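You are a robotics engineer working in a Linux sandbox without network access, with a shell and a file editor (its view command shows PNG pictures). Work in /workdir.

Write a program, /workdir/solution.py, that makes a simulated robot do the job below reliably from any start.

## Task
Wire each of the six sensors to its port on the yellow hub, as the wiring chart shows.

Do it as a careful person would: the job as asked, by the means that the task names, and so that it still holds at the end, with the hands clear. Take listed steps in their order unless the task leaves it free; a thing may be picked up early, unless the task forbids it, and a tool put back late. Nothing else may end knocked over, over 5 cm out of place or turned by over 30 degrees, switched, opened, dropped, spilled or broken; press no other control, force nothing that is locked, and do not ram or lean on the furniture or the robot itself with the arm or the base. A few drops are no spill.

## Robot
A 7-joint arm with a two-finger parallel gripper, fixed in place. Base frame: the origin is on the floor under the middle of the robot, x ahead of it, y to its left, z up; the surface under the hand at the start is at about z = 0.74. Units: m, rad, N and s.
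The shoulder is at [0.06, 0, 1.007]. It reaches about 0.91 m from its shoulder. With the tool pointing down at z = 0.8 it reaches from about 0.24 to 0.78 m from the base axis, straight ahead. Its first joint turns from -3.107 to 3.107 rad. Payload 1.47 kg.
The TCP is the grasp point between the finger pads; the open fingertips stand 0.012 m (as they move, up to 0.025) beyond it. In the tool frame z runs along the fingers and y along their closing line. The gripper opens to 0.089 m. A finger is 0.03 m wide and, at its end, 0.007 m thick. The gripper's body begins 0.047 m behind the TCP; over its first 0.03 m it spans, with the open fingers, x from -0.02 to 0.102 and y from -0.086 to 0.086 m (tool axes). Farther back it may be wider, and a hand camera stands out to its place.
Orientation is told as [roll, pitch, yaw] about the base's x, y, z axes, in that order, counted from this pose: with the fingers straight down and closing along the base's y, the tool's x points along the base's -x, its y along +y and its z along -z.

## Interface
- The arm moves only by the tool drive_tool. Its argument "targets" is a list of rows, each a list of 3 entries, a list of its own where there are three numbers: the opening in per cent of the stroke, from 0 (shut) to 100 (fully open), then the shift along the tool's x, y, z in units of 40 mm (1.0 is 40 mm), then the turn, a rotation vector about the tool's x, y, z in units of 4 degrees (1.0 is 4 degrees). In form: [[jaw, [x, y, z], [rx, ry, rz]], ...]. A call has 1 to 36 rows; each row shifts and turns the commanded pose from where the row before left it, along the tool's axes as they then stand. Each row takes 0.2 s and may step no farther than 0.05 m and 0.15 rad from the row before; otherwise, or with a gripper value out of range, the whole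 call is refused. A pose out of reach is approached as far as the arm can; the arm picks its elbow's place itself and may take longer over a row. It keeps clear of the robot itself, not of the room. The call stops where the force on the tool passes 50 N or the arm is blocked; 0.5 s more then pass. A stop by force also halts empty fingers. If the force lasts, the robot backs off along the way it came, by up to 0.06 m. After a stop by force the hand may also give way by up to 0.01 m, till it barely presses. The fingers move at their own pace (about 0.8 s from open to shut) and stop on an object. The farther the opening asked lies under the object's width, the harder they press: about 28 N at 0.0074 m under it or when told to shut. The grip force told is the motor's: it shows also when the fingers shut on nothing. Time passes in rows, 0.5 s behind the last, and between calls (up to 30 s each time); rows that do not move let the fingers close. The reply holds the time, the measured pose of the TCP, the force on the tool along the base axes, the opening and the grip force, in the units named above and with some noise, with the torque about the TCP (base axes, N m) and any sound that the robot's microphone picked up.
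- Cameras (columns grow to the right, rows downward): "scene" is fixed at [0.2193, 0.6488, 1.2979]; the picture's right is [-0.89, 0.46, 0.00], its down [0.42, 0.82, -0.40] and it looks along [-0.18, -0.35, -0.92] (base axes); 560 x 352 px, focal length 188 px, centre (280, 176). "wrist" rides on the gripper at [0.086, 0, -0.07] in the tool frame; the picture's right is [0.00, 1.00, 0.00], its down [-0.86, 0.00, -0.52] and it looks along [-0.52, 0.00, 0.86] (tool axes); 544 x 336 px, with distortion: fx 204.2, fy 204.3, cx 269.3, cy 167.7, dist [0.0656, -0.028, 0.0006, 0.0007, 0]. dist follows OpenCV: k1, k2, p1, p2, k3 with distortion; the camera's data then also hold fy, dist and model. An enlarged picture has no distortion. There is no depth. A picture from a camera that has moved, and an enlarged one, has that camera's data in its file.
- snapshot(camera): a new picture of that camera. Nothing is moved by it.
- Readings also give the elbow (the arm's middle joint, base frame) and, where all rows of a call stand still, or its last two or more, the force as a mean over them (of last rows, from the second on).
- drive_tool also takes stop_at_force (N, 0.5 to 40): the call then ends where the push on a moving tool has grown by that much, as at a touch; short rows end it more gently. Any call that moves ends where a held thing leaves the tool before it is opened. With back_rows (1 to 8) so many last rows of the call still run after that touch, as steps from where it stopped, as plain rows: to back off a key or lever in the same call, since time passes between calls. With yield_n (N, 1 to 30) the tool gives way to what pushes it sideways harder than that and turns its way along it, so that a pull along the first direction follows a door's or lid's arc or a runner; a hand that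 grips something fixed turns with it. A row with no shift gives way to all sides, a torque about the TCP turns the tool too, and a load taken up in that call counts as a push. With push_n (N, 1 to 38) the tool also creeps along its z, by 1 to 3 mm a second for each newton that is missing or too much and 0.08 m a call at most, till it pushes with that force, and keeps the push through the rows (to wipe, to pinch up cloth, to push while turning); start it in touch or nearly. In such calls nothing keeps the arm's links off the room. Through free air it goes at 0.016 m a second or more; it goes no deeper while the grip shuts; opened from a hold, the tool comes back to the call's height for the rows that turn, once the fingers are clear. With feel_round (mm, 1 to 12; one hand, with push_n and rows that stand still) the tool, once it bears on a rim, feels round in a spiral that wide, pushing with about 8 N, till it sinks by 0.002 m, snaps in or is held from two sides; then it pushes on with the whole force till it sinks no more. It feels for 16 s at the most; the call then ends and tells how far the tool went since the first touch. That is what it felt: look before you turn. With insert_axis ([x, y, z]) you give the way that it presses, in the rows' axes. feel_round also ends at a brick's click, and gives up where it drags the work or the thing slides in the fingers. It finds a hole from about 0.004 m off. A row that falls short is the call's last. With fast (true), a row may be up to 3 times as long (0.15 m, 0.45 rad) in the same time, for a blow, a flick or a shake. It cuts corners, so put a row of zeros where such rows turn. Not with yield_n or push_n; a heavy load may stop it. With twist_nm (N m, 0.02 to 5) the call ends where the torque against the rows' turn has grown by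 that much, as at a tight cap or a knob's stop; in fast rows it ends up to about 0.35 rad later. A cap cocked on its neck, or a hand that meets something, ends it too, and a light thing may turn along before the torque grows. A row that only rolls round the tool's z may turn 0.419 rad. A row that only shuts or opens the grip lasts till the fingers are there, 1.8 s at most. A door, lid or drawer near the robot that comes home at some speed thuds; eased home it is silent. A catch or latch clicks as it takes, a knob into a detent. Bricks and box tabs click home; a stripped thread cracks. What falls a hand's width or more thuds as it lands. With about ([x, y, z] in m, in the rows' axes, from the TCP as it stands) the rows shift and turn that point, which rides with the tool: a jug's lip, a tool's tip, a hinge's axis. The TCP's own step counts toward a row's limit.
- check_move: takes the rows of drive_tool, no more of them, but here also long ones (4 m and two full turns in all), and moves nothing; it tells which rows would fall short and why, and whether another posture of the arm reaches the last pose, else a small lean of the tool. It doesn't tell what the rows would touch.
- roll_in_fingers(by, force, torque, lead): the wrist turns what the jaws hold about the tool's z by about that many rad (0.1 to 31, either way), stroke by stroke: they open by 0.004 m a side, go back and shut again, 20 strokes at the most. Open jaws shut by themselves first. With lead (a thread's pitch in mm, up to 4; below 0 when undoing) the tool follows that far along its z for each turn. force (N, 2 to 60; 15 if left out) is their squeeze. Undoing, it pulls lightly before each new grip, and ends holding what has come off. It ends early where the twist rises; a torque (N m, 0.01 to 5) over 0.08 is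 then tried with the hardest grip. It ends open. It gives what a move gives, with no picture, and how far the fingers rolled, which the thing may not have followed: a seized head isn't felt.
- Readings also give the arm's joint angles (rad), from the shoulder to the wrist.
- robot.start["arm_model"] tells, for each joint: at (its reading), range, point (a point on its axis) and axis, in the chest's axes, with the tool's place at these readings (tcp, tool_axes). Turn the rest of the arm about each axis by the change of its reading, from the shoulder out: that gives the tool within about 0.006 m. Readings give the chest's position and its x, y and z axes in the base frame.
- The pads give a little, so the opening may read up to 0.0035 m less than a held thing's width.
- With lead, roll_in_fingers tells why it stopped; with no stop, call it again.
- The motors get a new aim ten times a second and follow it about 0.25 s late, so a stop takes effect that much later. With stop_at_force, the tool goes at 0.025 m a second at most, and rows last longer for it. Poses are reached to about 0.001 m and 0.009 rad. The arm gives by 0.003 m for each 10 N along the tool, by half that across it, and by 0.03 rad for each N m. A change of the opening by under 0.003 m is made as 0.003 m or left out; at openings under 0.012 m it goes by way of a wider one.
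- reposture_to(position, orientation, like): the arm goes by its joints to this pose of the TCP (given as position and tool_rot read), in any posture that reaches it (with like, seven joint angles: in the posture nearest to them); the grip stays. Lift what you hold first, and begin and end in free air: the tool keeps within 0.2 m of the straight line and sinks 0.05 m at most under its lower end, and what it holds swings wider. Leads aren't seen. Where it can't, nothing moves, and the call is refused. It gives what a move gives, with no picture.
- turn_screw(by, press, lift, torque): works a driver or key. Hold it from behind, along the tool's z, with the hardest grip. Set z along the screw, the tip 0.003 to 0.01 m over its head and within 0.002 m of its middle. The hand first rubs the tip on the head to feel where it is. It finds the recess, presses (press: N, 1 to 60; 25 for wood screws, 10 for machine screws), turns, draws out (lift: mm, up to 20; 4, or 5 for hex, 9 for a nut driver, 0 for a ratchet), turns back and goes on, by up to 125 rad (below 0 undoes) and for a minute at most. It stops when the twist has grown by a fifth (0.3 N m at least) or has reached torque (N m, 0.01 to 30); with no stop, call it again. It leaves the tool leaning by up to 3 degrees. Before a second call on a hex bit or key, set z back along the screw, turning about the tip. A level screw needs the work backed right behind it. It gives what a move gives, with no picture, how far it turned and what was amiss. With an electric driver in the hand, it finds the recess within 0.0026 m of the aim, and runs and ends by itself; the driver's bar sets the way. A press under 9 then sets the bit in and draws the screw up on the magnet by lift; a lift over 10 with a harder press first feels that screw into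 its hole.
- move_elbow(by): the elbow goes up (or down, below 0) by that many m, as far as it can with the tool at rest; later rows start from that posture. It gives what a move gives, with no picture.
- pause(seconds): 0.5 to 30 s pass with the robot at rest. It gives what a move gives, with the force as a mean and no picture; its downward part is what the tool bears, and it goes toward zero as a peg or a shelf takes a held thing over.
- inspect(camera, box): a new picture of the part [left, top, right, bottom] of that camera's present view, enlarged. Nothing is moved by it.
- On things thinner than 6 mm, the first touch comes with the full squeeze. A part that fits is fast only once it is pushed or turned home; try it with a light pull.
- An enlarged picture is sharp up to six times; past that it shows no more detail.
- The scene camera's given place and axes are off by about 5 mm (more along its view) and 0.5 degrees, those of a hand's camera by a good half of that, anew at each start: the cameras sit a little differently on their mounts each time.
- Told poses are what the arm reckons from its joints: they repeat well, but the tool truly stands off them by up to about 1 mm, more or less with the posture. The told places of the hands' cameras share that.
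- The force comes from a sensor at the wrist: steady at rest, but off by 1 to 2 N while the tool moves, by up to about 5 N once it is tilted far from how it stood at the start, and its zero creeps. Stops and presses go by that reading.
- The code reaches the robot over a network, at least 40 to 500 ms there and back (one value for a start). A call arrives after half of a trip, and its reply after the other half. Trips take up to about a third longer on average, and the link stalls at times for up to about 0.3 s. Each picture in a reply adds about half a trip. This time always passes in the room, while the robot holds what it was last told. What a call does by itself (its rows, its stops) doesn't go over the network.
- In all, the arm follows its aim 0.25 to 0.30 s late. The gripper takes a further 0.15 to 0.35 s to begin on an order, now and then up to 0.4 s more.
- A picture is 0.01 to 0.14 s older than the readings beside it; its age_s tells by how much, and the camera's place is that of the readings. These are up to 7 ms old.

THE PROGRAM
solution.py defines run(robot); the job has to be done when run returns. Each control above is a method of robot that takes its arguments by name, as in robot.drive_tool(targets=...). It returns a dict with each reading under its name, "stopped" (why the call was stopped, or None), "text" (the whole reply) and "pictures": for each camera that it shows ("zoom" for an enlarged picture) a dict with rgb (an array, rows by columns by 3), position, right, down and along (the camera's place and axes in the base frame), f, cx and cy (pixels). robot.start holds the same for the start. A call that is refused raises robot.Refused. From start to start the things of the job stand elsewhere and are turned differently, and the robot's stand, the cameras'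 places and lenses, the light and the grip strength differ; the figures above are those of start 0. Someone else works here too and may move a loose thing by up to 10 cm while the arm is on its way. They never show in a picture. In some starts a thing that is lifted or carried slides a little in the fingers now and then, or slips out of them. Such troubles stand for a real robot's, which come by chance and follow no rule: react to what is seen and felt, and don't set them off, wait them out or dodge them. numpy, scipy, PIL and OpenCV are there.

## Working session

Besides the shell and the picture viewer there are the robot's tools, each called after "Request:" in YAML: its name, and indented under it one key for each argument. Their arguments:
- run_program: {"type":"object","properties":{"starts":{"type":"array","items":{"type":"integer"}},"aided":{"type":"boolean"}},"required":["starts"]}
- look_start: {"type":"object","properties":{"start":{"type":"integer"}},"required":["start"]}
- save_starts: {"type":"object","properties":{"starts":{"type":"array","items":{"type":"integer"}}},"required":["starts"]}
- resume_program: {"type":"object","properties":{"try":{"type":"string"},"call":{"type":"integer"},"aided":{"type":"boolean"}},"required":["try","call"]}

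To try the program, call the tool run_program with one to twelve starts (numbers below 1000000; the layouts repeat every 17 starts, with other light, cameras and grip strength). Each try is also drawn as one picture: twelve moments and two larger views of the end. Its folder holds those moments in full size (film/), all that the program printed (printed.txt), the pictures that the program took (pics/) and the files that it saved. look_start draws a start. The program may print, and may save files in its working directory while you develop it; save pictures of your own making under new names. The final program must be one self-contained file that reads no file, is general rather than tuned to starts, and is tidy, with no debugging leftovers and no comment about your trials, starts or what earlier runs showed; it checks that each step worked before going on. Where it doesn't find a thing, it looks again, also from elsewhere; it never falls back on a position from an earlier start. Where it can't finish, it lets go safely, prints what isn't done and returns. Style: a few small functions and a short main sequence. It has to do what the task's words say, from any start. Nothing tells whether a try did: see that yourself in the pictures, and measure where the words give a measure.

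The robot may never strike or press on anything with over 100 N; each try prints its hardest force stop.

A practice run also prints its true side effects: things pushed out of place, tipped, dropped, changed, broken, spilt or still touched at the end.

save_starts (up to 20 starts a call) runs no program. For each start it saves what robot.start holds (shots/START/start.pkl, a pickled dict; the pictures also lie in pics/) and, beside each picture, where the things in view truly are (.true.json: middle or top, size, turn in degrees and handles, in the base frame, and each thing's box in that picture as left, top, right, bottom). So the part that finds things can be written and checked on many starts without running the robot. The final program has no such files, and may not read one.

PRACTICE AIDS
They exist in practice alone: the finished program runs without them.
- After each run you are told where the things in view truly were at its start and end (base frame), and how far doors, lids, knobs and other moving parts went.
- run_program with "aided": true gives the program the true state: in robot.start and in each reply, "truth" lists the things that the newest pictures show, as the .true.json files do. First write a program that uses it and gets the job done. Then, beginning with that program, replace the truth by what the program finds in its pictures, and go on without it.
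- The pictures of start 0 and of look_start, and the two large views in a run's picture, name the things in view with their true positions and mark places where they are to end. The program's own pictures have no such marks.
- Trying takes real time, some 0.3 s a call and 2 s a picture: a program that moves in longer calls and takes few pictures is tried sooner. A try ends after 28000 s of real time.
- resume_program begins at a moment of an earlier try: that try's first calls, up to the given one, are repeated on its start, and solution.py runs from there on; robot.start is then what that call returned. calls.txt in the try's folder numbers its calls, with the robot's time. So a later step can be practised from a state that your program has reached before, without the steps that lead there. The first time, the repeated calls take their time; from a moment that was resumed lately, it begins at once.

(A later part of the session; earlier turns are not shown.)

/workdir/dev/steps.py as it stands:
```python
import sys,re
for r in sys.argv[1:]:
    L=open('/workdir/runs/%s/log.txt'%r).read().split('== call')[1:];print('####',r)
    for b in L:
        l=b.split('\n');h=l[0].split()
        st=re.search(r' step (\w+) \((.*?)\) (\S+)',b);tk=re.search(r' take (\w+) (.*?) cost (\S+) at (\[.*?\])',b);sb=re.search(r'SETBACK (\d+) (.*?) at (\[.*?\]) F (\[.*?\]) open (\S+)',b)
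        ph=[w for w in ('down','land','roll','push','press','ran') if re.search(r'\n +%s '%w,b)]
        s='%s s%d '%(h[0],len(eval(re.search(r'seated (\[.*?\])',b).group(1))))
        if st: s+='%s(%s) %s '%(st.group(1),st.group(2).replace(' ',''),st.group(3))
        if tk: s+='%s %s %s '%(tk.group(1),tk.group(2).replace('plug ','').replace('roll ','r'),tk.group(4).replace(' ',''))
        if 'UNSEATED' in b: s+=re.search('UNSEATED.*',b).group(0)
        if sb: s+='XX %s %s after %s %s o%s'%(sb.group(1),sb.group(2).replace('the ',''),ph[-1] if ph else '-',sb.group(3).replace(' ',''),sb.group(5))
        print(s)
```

View /workdir/v/m.png

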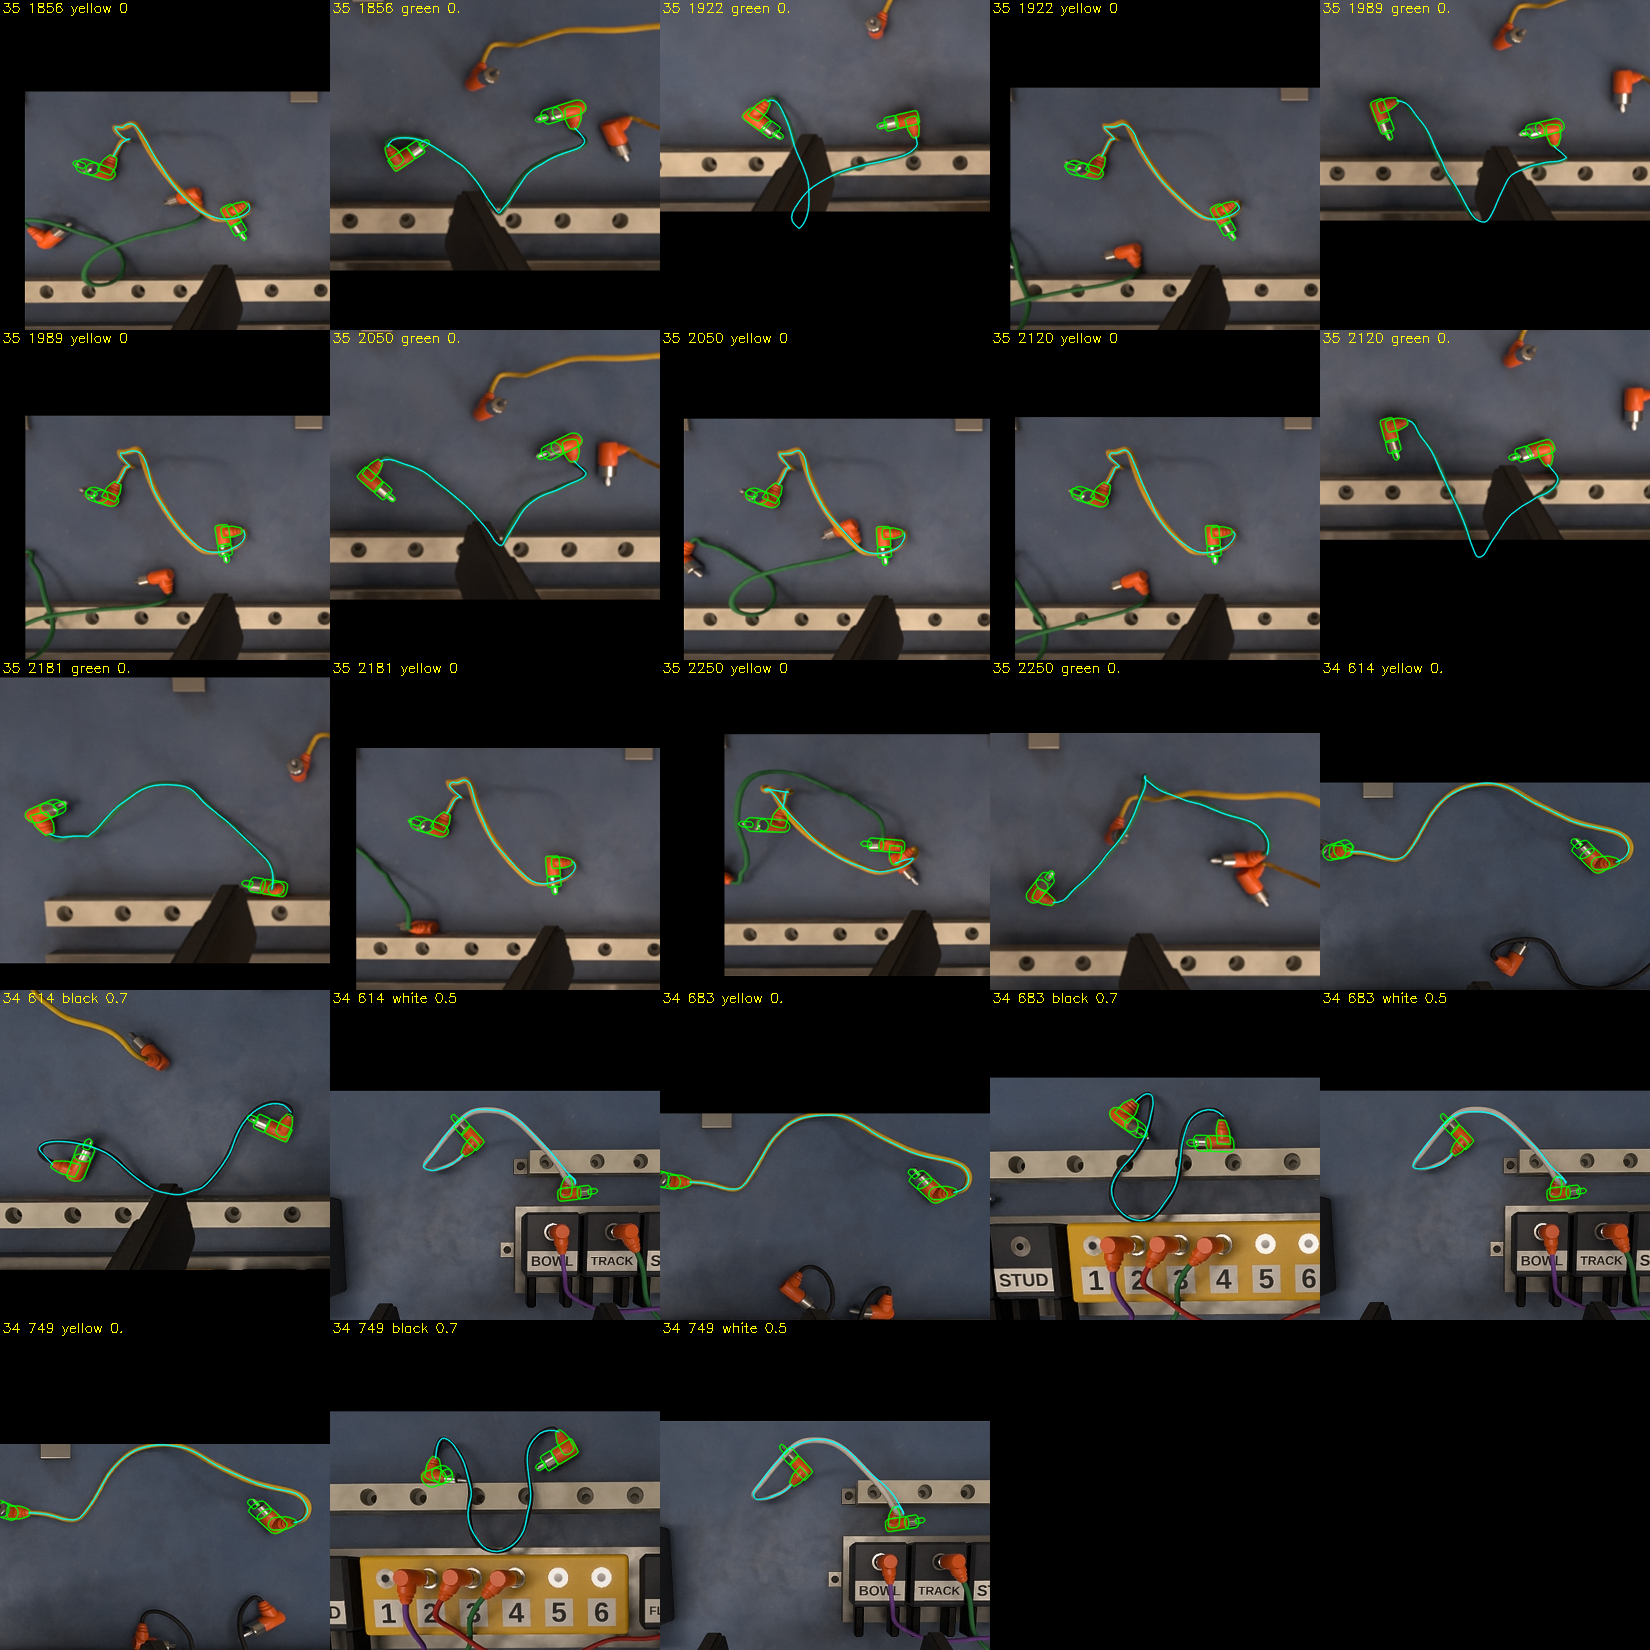

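```bash
cd /workdir; python3 dev/steps.py 031_start29 031_start30 031_start31 031_start33 031_start36 031_start37 031_start38 | cut -c1-150
```

```text
#### 031_start29
38 s0 plug_in(3,7) 1.4 black w8 r1.50 [146,-17,27] 
95 s1 bring_over(7,3) 2.7 black cord 56 [-103,-13,36] 
135 s1 bring_over(7,3) 5.0 black cord 46 [-161,101,68] 
173 s1 bring_over(7,3) 3.3 black cord 44 [-131,115,84] 
212 s1 straighten(7,3) 1.5 black w14 r0.23 [-167,173,26] 
255 s1 plug_in(7,3) 0.8 black w8 r0.85 [-129,237,27] 
337 s2 plug_in(2,10) 3.4 yellow w8 r-0.41 [64,81,51] 
395 s3 plug_in(10,2) 0.9 yellow w8 r-1.62 [-146,-113,35] 
476 s4 plug_in(1,6) 1.5 white w14 r-0.00 [74,123,51] 
521 s5 straighten(6,1) 2.5 white w8 r-1.82 [-139,214,27] 
559 s5 plug_in(6,1) 0.4 white w8 r-1.59 [-153,318,27] 
640 s6 plug_in(4,11) 4.7 red w8 r1.59 [131,-187,28] 
714 s7 straighten(11,4) 1.8 red w8 r1.51 [-164,-172,29] 
753 s7 plug_in(11,4) 0.4 red w8 r1.60 [-99,-337,29] 
832 s8 plug_in(0,8) 6.9 green w8 r0.91 [47,-273,51] XX 849 plug has turned in fingers after push [-26,91,116] o8.0
905 s8 lay_out() 7.8 purple cord 54 [81,-164,48] 
966 s8 plug_in(5,9) 5.3 purple w8 r-1.46 [174,151,27] 
1019 s9 straighten(9,5) 3.8 purple w8 r-1.80 [-109,-157,26] 
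1060 s9 straighten(9,5) 1.8 purple w14 r-2.20 [-189,-337,38] 
1096 s9 plug_in(9,5) 0.5 purple w8 r1.49 [-226,-325,30] 
1180 s10 lay_plug() 8.2 green w8 r1.59 [122,27,29] 
1244 s10 plug_in(0,8) 6.4 green w8 r1.63 [122,220,28] 
1298 s11 straighten(8,0) 1.5 green w14 r1.83 [-160,210,27] 
1332 s11 plug_in(8,0) 0.8 green w8 r-1.64 [-144,365,31] 
#### 031_start30
41 s0 plug_in(2,10) -0.0 green w8 r-0.11 [-8,-337,54] 
89 s1 plug_in(10,2) 0.4 green w8 r-1.49 [-128,-179,30] 
171 s2 lay_out() 1.1 yellow cord 50 [1,242,73] 
233 s2 plug_in(3,7) 1.4 red w8 r1.60 [179,-140,25] 
294 s3 bring_over(7,3) 2.6 red cord 46 [-98,59,28] 
338 s3 straighten(7,3) 2.2 red w8 r1.73 [-209,140,29] 
380 s3 plug_in(7,3) 0.9 red w8 r1.80 [-145,221,28] 
460 s4 plug_in(1,6) 1.4 black w14 r-0.00 [74,77,52] 
531 s5 plug_in(6,1) 3.1 black w8 r1.71 [-99,261,29] XX 535 plug is not where it was after - [-96,260,90] o22.1
592 s5 bring_over(6,1) 3.2 black cord 60 [-100,269,55] 
626 s5 straighten(6,1) 1.5 black w14 r1.74 [-185,263,25] 
664 s5 bring_over(6,1) 5.0 black cord 58 [-87,314,37] XX 671 cord caught after down [-81,308,65] o3.2
729 s5 plug_in(6,1) 1.6 black w8 r1.73 [-100,327,33] 
816 s6 plug_in(4,11) 1.7 purple w8 r1.51 [58,-362,28] 
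869 s7 bring_over(11,4) 3.5 purple cord 46 [-63,-228,144] XX 876 fingers did not close on thing after - [-48,-226,151] o0.0
931 s7 bring_over(11,4) 3.5 purple cord 56 [-61,-257,173] XX 935 cord is not where it was after - [-61,-257,234] o16.0
989 s7 bring_over(11,4) 4.5 purple cord 28 [-57,-172,87] XX 993 cord is not where it was after - [-50,-155,144] o16.0
1044 s7 bring_over(11,4) 4.0 purple cord 54 [-65,-254,69] XX 1051 cord caught after down [-66,-255,81] o3.5
1107 s7 bring_over(11,4) 3.6 purple cord 52 [-87,-232,67] 
1140 s7 straighten(11,4) 3.0 purple w8 r1.63 [-184,-240,38] XX 1146 fingers did not close on thing after - [-183,-240,38] o0.0
1201 s7 plug_in(11,4) 2.1 purple w8 r1.64 [-185,-233,34] XX 1213 there is no free wall to turn plug at after down [-188,-234,49] o8.0
1272 s7 plug_in(11,4) 3.1 purple w8 r1.68 [-185,-234,36] XX 1279 there is no free wall to turn plug at after down [-187,-234,54] o8.0
1341 s7 straighten(11,4) 3.2 purple w8 r1.72 [-182,-236,37] 
1378 s7 plug_in(11,4) 1.6 purple w8 r1.78 [-209,-203,38] XX 1384 fingers did not close on thing after - [-209,-203,38] o3.2
1443 s7 straighten(11,4) 2.6 purple w8 r1.45 [-221,-187,29] 
1480 s7 plug_in(11,4) 1.1 purple w8 r1.61 [-170,-308,27] 
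1564 s8 plug_in(0,8) 6.1 white w8 r1.94 [192,337,28] XX 1573 there is no free wall to turn plug at after down [192,337,47] o8.0
1634 s8 lay_out() 7.9 white cord 4 [195,322,29] 
1702 s8 plug_in(0,8) 7.6 white w8 r-1.73 [192,-179,29] 
1755 s9 straighten(8,0) 1.5 white w14 r1.67 [-112,323,24] 
1790 s9 plug_in(8,0) 0.7 white w8 r-1.60 [-189,335,32] 
1863 s10 lay_plug() 6.8 yellow w14 r1.56 [158,29,27] 
1931 s10 lay_plug() 7.5 yellow w8 r1.52 [149,68,35] XX 1937 fingers did not close on thing after - [149,68,36] o0.0
1992 s10 lay_out() 8.1 yellow cord 52 [216,-78,41] 
2054 s10 plug_in(5,9) 5.2 yellow w8 r-1.50 [135,196,29] 
2106 s11 bring_over(9,5) 2.8 yellow cord 58 [-119,-166,41] 
2139 s11 bring_over(9,5) 4.9 yellow cord 48 [-177,-246,61] 
2172 s11 straighten(9,5) 1.9 yellow w8 r1.68 [-149,-284,27] 
2208 s11 bring_over(9,5) 5.3 yellow cord 48 [-133,-270,44] XX 2217 cord caught after land [-153,-258,68] o3.2
2275 s11 straighten(9,5) 5.2 yellow w14 r-2.18 [-155,-218,29] 
2307 s11 straighten(9,5) 2.5 yellow w14 r-2.59 [-126,-358,39] XX 2311 plug is not where it was after - [-113,-371,96] o25.6
2368 s11 straighten(9,5) 4.2 yellow w14 r-1.78 [-134,-336,29] 
2405 s11 plug_in(9,5) 0.8 yellow w8 r-1.59 [-170,-354,37] XX 2420 plug has turned in fingers after push [-34,-154,103] o8.0
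2481 s11 straighten(9,5) 2.9 yellow w14 r-2.11 [-161,-327,26] XX 2486 fingers met something after - [-162,-328,39] o25.9
2545 s11 straighten(9,5) 4.0 yellow w14 r-2.06 [-165,-325,26] XX 2550 fingers met something after - [-165,-325,39] o25.9
2609 s11 bring_over(9,5) 5.2 yellow cord 54 [-130,-304,43] 
2645 s11 straighten(9,5) 3.4 yellow w14 r-1.77 [-217,-256,27] XX 2650 fingers met something after - [-218,-256,39] o25.6
2711 s11 plug_in(9,5) 1.9 yellow w8 r-1.19 [-234,-279,38] XX 2727 plug has turned in fingers after push [-19,-128,101] o8.0
2786 s11 straighten(9,5) 3.7 yellow w8 r1.69 [-200,-244,29] 
2821 s11 straighten(9,5) 3.5 yellow w14 r1.03 [-133,-384,26] 
2858 s11 plug_in(9,5) 1.9 yellow w8 r1.48 [-170,-360,26] 
#### 031_start31
51 s0 plug_in(2,10) -1.0 purple w8 r1.67 [67,-346,30] XX 62 fingers did not close on thing after - [46,-325,86] o0.0
130 s0 plug_in(3,7) 0.7 purple w8 r1.79 [67,-345,31] XX 141 fingers did not close on thing after - [54,-322,85] o0.0
202 s0 lay_plug() 0.4 purple w8 r1.66 [66,-348,29] 
267 s0 plug_in(3,7) 2.5 purple w8 r1.94 [194,156,30] XX 278 there is no free wall to turn plug at after down [194,156,49] o8.0
334 s0 plug_in(3,7) 3.1 purple w8 r-1.93 [130,-140,35] XX 356 plug has turned in fingers after push [-22,-15,114] o8.0
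413 s0 plug_in(2,10) 2.7 white w8 r1.32 [108,342,27] XX 430 plug did not turn after roll [27,4,106] o0.0
483 s0 lay_out() 2.3 white cord 38 [-76,-247,168] XX 487 cord is not where it was after - [-76,-247,227] o15.7
541 s0 lay_out() 3.1 purple cord 14 [145,143,83] 
604 s0 lay_plug() 0.7 yellow w14 r1.60 [21,334,25] 
668 s0 lay_out() 1.7 white cord 14 [6,-53,85] 
729 s0 lay_out() 4.1 red cord 48 [107,-110,29] 
791 s0 plug_in(3,7) 3.0 purple w8 r-0.58 [142,299,36] XX 800 there is no free wall to turn plug at after down [147,298,54] o8.0
856 s0 lay_out() 4.2 purple cord 12 [141,76,35] 
920 s0 lay_plug() 5.7 purple w8 r-1.28 [127,280,29] 
989 s0 plug_in(3,7) 4.5 purple w14 r0.00 [152,-103,45] 
1041 s1 straighten(7,3) 2.1 purple w8 r-1.44 [-190,185,40] 
1083 s1 plug_in(7,3) 1.7 purple w8 r-1.59 [-177,220,33] 
1159 s2 lay_out() 4.9 white cord 56 [164,-207,43] 
1220 s2 lay_out() 6.3 yellow cord 48 [169,-19,74] 
1283 s2 lay_out() 4.4 yellow cord 54 [190,183,44] 
1348 s2 lay_out() 4.8 yellow cord 48 [177,138,73] 
1412 s2 lay_out() 5.1 yellow cord 40 [161,117,70] 
1477 s2 plug_in(2,10) 5.1 green w14 r-0.00 [75,-76,51] 
1540 s3 plug_in(10,2) 1.2 green w8 r-1.00 [-124,-184,28] 
1641 s4 plug_in(1,6) 4.0 white w8 r1.69 [121,212,24] 
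1698 s5 bring_over(6,1) 2.5 white cord 48 [-109,229,48] XX 1707 cord caught after land [-147,223,63] o3.5
1763 s5 plug_in(6,1) 0.8 white w8 r1.48 [-169,217,33] 
1844 s6 lay_out() 5.6 red cord 52 [53,135,56] 
1904 s6 plug_in(4,11) 5.4 black w14 r-0.00 [75,76,51] 
1952 s7 plug_in(11,4) 1.0 black w8 r1.58 [-231,-141,26] 
2034 s8 lay_plug() 7.6 red w8 r1.30 [107,11,39] 
2100 s8 pull_aside() 0.7 purple cord 32 [31,115,73] 
2160 s8 lay_out() 9.3 yellow cord 6 [220,45,36] 
2223 s8 lay_plug() 7.4 yellow w8 r-1.49 [146,-84,34] 
2296 s8 plug_in(0,8) 5.2 yellow w8 r1.56 [128,181,26] 
2372 s9 straighten(8,0) 1.8 yellow w8 r1.59 [-117,-2,27] XX 2383 cord caught after down [-119,244,66] o8.0
2437 s9 straighten(8,0) 1.8 yellow w14 r1.82 [-170,162,32] 
2476 s9 plug_in(8,0) 0.7 yellow w8 r1.49 [-148,355,32] 
2562 s10 plug_in(5,9) 5.9 red w8 r1.34 [145,48,38] XX 2583 plug has turned in fingers after push [-35,-93,93] o8.0
2639 s10 plug_in(5,9) 5.8 red w8 r1.54 [122,-42,37] 
2691 s11 plug_in(9,5) 0.8 red w8 r1.64 [-137,-269,26] 
#### 031_start33
42 s0 plug_in(3,7) 1.4 green w8 r1.53 [177,-91,24] 
100 s1 plug_in(7,3) 0.3 green w8 r1.60 [-201,179,25] 
192 s2 plug_in(2,10) 1.5 red w8 r0.66 [56,-208,50] XX 209 plug has turned in fingers after push [-26,13,114] o8.0
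266 s2 plug_in(2,10) -1.2 red w8 r1.52 [119,-101,33] XX 279 cord caught after down [-13,-129,341] o8.0
337 s2 plug_in(2,10) 0.3 red w8 r1.45 [125,-95,37] XX 346 cord caught after down [-18,-122,351] o8.0
400 s2 plug_in(2,10) 1.3 black w14 r-0.00 [82,24,53] XX 411 fingers did not close on thing after - [131,-44,171] o0.0
461 s2 plug_in(2,10) 4.6 white w14 r-0.00 [116,26,110] XX 465 plug is not where it was after - [163,17,181] o28.1
515 s2 lay_out() 6.0 black cord 54 [83,12,110] XX 526 fingers did not close on thing after - [158,23,181] o0.0
576 s2 plug_in(2,10) 3.4 red w8 r-0.72 [100,-78,96] XX 580 plug is not where it was after - [158,23,187] o31.6
630 s2 lay_plug() 5.2 black w14 r2.17 [99,90,115] XX 641 fingers did not close on thing after - [158,36,189] o0.0
691 s2 plug_in(2,10) 4.1 white w8 r1.47 [122,108,121] XX 695 plug is not where it was after - [160,51,195] o22.0
745 s2 lay_plug() 3.3 black w14 r-1.95 [91,20,52] XX 756 fingers did not close on thing after - [159,57,192] o0.0
806 s2 lay_out() 4.1 black cord 12 [65,-39,68] XX 817 fingers did not close on thing after - [157,59,190] o0.0
867 s2 plug_in(2,10) 2.3 white w8 r0.58 [98,112,54] XX 878 fingers did not close on thing after - [136,79,155] o0.0
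928 s2 lay_plug() 3.1 white w14 r2.57 [108,96,90] XX 939 fingers did not close on thing after - [139,84,170] o0.0
989 s2 lay_out() 4.5 white cord 6 [128,122,55] XX 1000 fingers did not close on thing after - [142,110,107] o0.0
1059 s2 lay_plug() 0.7 red w8 r1.57 [120,-96,39] XX 1068 cord caught after down [-25,-132,351] o8.0
1128 s2 lay_plug() 4.0 purple w8 r1.66 [11,-341,28] 
1191 s2 plug_in(1,6) 4.1 white w14 r0.00 [75,23,51] 
1236 s3 plug_in(6,1) 1.1 white w8 r-1.12 [-142,291,34] 
1312 s4 lay_out() 4.3 red cord 6 [100,-112,64] XX 1320 cord caught after down [10,-139,290] o3.2
1380 s4 lay_out() 1.3 red cord 14 [95,-177,72] XX 1388 cord caught after down [7,-158,251] o3.2
1449 s4 lay_plug() 1.1 red w8 r-1.15 [108,-204,30] XX 1460 fingers did not close on thing after - [110,-206,31] o0.0
1515 s4 lay_out() 1.7 red cord 52 [116,-150,72] 
1583 s4 plug_in(2,10) 2.6 black w8 r1.50 [57,324,29] 
1640 s5 straighten(10,2) 1.9 black w8 r1.46 [-177,-134,27] 
1683 s5 plug_in(10,2) 0.7 black w8 r1.65 [-118,-259,28] 
1762 s6 plug_in(4,11) 3.1 purple w8 r1.65 [163,47,28] XX 1814 plug did not click in after press [-4,-55,171] o0.0
1864 s6 plug_in(4,11) 1.9 XX 1877 plug did not click in after - [-4,-56,170] o0.0
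1928 s6 plug_in(4,11) 4.4 purple w8 r-1.70 [-192,-117,31] XX 1945 plug did not turn after roll [25,-47,107] o0.0
1998 s6 lay_out() 1.5 purple cord 50 [-50,-181,84] 
2060 s6 plug_in(4,11) 3.4 yellow w8 r1.88 [164,335,29] XX 2076 plug did not turn after roll [29,-75,108] o0.0
2131 s6 plug_in(4,11) -0.0 yellow w8 r0.49 [50,-57,57] 
2182 s7 straighten(11,4) 1.8 yellow w8 r-1.49 [-134,-202,28] 
2221 s7 plug_in(11,4) 0.6 yellow w8 r-1.34 [-162,-327,29] 
2302 s8 plug_in(0,8) 7.3 purple w8 r-1.76 [138,11,34] 
2356 s9 straighten(8,0) 3.8 purple w8 r-1.60 [-116,220,38] 
2388 s9 plug_in(8,0) 1.1 purple w8 r-1.61 [-122,366,30] 
2470 s10 plug_in(5,9) 6.2 red w8 r1.49 [144,-26,25] 
2523 s11 straighten(9,5) 2.0 red w8 r1.60 [-113,-274,35] 
2562 s11 plug_in(9,5) 1.3 red w8 r1.59 [-159,-359,29] 
#### 031_start36
50 s0 plug_in(3,7) 1.6 white w8 r0.93 [120,172,28] 
111 s1 plug_in(7,3) 0.5 white w8 r-0.81 [-86,100,33] 
192 s2 plug_in(2,10) 1.1 black w14 r-0.00 [74,77,51] 
240 s3 plug_in(10,2) 0.4 black w8 r1.68 [-208,-180,27] 
317 s4 plug_in(1,6) 3.2 yellow w8 r0.71 [49,107,50] XX 321 plug is on another lead after - [51,113,109] o22.0
376 s4 lay_plug() 3.6 yellow w8 r1.59 [32,369,30] 
444 s4 plug_in(1,6) 3.3 yellow w8 r1.56 [161,37,33] 
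494 s5 bring_over(6,1) inf XX 494 nothing is seen that can be taken after - [-48,-110,190] o88.8
545 s5 bring_over(6,1) 4.6 yellow cord 52 [-135,52,34] XX 552 cord caught after down [-163,95,207] o3.6
610 s5 straighten(6,1) 1.9 yellow w14 r-1.42 [-139,93,30] 
650 s5 plug_in(6,1) 0.6 yellow w8 r-1.09 [-148,314,37] 
728 s6 lay_out() 4.2 red cord 50 [47,-148,65] 
789 s6 lay_plug() 3.4 red w14 r-1.56 [178,-190,25] 
856 s6 pull_aside() 0.5 black cord 36 [4,-69,76] 
916 s6 plug_in(4,11) 3.0 red w8 r-1.29 [148,-120,39] XX 927 plug is not well in hand after land [49,-51,150] o0.0
981 s6 lay_plug() 3.7 red w14 r-1.74 [126,-101,29] 
1048 s6 plug_in(4,11) 3.8 red w8 r-1.10 [145,-114,39] XX 1065 plug has turned in fingers after push [-30,-63,109] o8.0
1128 s6 lay_out() 5.3 purple cord 54 [19,-311,65] 
1191 s6 lay_out() 3.9 red cord 14 [78,-93,50] 
1258 s6 plug_in(4,11) 2.9 purple w8 r1.69 [196,26,25] 
1315 s7 bring_over(11,4) 3.0 purple cord 56 [-73,-116,66] 
1349 s7 plug_in(11,4) 0.4 purple w8 r1.64 [-185,-240,25] 
1427 s8 lay_plug() 7.3 red w14 r1.50 [138,36,27] 
1497 s8 lay_out() 7.6 green cord 52 [56,-49,56] 
1560 s8 lay_plug() 7.3 green w8 r-1.62 [138,140,36] XX 1566 fingers did not close on thing after - [138,140,36] o0.0
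1621 s8 lay_plug() 7.9 red w14 r1.70 [169,-47,27] 
1693 s8 plug_in(0,8) 5.7 red w8 r-1.60 [146,-85,32] 
1750 s9 bring_over(8,0) 4.7 red cord 50 [-106,75,34] XX 1757 cord caught after down [-102,84,175] o3.2
1814 s9 bring_over(8,0) 4.8 red cord 52 [-137,106,38] 
1846 s9 plug_in(8,0) 0.6 red w14 r0.00 [-184,285,45] 
1921 s10 lay_plug() 7.8 green w14 r-1.60 [134,305,28] 
1989 s10 lay_out() 8.0 green cord 6 [113,-36,52] 
2053 s10 lay_plug() 7.5 green w14 r-1.63 [124,-128,28] XX 2058 fingers met something after - [126,-130,35] o26.0
2113 s10 plug_in(5,9) 7.4 green w8 r-1.34 [138,-94,30] XX 2125 thing slipped out after down [102,37,470] o3.2
2183 s10 plug_in(5,9) 7.4 green w8 r-1.06 [153,-103,40] 
2244 s11 bring_over(9,5) 2.7 green cord 52 [2,-184,84] 
2279 s11 straighten(9,5) 2.0 green w8 r-1.47 [-160,-215,33] 
2316 s11 plug_in(9,5) 1.0 green w8 r-1.45 [-155,-310,27] XX 2335 plug has turned in fingers after push [-15,-158,122] o8.0
2397 s11 plug_in(9,5) 1.3 green w8 r-0.76 [-117,-287,48] 
#### 031_start37
40 s0 plug_in(2,10) -1.6 yellow w8 r1.62 [2,376,25] 
98 s1 plug_in(10,2) 0.3 yellow w8 r1.58 [-178,-50,26] 
177 s2 plug_in(4,11) 1.8 green w8 r0.86 [139,-82,32] 
227 s3 bring_over(11,4) 4.6 green cord 58 [-127,-130,25] 
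263 s3 plug_in(11,4) 0.3 green w8 r1.61 [-190,-192,27] 
346 s4 lay_out() 2.0 black cord 36 [18,99,150] XX 350 cord is not where it was after - [19,100,209] o15.9
404 s4 lay_out() 3.1 black cord 36 [21,102,146] XX 408 cord is not where it was after - [21,102,206] o15.9
459 s4 plug_in(5,9) 5.1 white w8 r-0.17 [98,126,56] 
508 s5 bring_over(9,5) 2.5 white cord 52 [-127,-251,42] 
541 s5 straighten(9,5) 2.6 white w8 r1.74 [-179,-290,27] 
576 s5 plug_in(9,5) 0.4 white w8 r1.37 [-158,-343,24] 
654 s6 plug_in(3,7) 9.8 purple w8 r1.08 [146,-307,40] XX 661 there is no free wall to turn plug at after down [145,-307,57] o8.1
715 s6 lay_plug() 10.5 purple w14 r1.63 [117,-321,29] 
784 s6 lay_out() 3.8 black cord 36 [-6,92,140] 
846 s6 plug_in(3,7) 2.2 purple w8 r1.29 [146,-42,35] XX 862 plug did not turn after roll [27,-28,101] o3.2
918 s6 lay_out() 3.9 purple cord 12 [119,43,51] XX 926 cord caught after down [14,143,286] o3.5
982 s6 lay_out() 4.3 purple cord 12 [108,24,61] 
1044 s6 plug_in(3,7) 2.6 purple w8 r1.82 [146,224,31] 
1103 s7 straighten(7,3) 1.9 purple w8 r1.58 [-173,151,24] 
1145 s7 bring_over(7,3) 2.8 purple cord 52 [-72,237,73] 
1188 s7 straighten(7,3) 1.8 purple w14 r-1.57 [-164,180,28] 
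1233 s7 plug_in(7,3) 1.3 purple w8 r-1.33 [-144,245,32] 
1311 s8 plug_in(1,6) 2.7 red w8 r-1.46 [166,-191,30] XX 1326 plug did not turn after roll [32,78,107] o0.0
1384 s8 lay_out() 1.2 red cord 14 [-19,98,74] 
1444 s8 plug_in(1,6) 2.0 red w8 r-1.61 [128,60,31] 
1497 s9 bring_over(6,1) 3.0 red cord 42 [-105,185,50] 
1532 s9 plug_in(6,1) 1.8 red w8 r-1.70 [-181,253,27] 
1613 s10 lay_out() 8.8 black cord 50 [203,138,38] 
1679 s10 plug_in(0,8) 5.3 black w8 r1.62 [140,158,25] 
1732 s11 plug_in(8,0) 1.3 black w8 r1.69 [-116,179,29] XX 1747 plug did not turn after roll [28,124,109] o3.2
1805 s11 straighten(8,0) 1.6 black w14 r1.66 [-137,168,27] 
1843 s11 straighten(8,0) 2.7 black w14 r1.62 [-111,320,26] XX 1854 cord caught after down [-103,305,63] o14.0
1914 s11 plug_in(8,0) 0.6 black w8 r1.50 [-150,296,24] 
#### 031_start38
38 s0 plug_in(3,7) 1.4 purple w8 r-0.15 [96,-274,57] 
88 s1 plug_in(7,3) 0.7 purple w8 r1.61 [-134,133,35] 
167 s2 plug_in(2,10) -0.8 red w14 r-0.00 [75,-123,52] 
252 s3 straighten(10,2) 1.9 red w8 r-1.75 [-145,-104,28] 
293 s3 plug_in(10,2) 0.5 red w8 r-1.65 [-156,-240,27] 
376 s4 lay_out() 4.4 yellow cord 56 [62,289,49] 
437 s4 lay_out() 4.5 green cord 52 [53,5,52] 
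501 s4 lay_out() 4.5 white cord 20 [94,202,58] 
561 s4 lay_plug() 4.3 white w8 r-1.95 [155,279,40] 
622 s4 lay_out() 6.6 white cord 52 [109,89,29] 
686 s4 lay_out() 8.7 green cord 14 [176,82,67] 
751 s4 lay_out() 5.4 green cord 8 [188,-234,59] 
814 s4 lay_out() 5.3 green cord 58 [137,-111,57] 
874 s4 plug_in(1,6) 4.3 green w8 r0.87 [132,-120,47] 
947 s5 bring_over(6,1) 2.7 green cord 50 [6,197,102] 
979 s5 straighten(6,1) 3.7 green w8 r1.49 [-156,254,36] XX 983 plug is on another lead after - [-163,213,80] o21.6
1038 s5 bring_over(6,1) 4.9 green cord 48 [-116,258,91] 
1071 s5 straighten(6,1) 2.2 green w8 r1.35 [-194,199,33] 
1115 s5 plug_in(6,1) 0.7 green w8 r1.68 [-179,307,24] 
1199 s6 lay_out() 3.9 white cord 50 [-131,298,47] 
1262 s6 plug_in(4,11) 2.3 white w8 r1.53 [153,-154,28] 
1318 s7 straighten(11,4) 1.7 white w8 r1.09 [-115,-167,41] 
1353 s7 plug_in(11,4) 0.4 white w8 r1.56 [-156,-316,30] 
1438 s8 lay_plug() 6.4 yellow w14 r-2.32 [43,209,65] XX 1442 plug is not where it was after - [42,209,126] o20.0
1495 s8 lay_out() 7.0 yellow cord 52 [15,188,83] 
1560 s8 plug_in(0,8) 7.1 yellow w8 r-1.76 [115,-192,31] 
1616 s9 bring_over(8,0) 3.2 yellow cord 40 [-96,226,93] 
1655 s9 straighten(8,0) 1.9 yellow w8 r-1.85 [-130,210,37] 
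1692 s9 plug_in(8,0) 0.4 yellow w8 r-1.66 [-117,331,28] 
1775 s10 lay_out() 7.7 black cord 12 [49,89,47] 
1836 s10 plug_in(5,9) 5.2 black w8 r-1.62 [115,-4,25] 
1888 s11 straighten(9,5) 2.0 black w8 r-1.49 [-124,-97,27] XX 1894 fingers did not close on thing after - [-124,-99,33] o0.0
1946 s11 straighten(9,5) 3.1 black w8 r-1.58 [-127,-106,29] 
1980 s11 plug_in(9,5) 1.2 black w8 r-1.63 [-163,-354,29] XX 1996 plug has turned in fingers after push [-7,-111,210] o8.3
2054 s11 plug_in(9,5) 1.6 black w8 r-1.53 [-128,-314,30] XX 2097 plug has turned in fingers after press [-34,-163,99] o8.1
2153 s11 straighten(9,5) 2.3 black w8 r-0.70 [-45,-164,92] 
2185 s11 plug_in(9,5) 2.0 black w8 r-1.64 [-160,-334,25] XX 2199 cord caught after roll [43,-181,91] o8.1
2255 s11 straighten(9,5) 2.3 black w14 r2.05 [-182,-143,34] 
2287 s11 straighten(9,5) 2.6 black w14 r-2.23 [-180,-354,56] XX 2291 plug is not where it was after - [-179,-354,116] o25.5
2346 s11 plug_in(9,5) 3.2 black w8 r1.47 [-156,-349,30] XX 2358 cord caught after down [43,-168,146] o8.1
2414 s11 plug_in(9,5) 3.5 black w8 r1.46 [-162,-351,31] 
```

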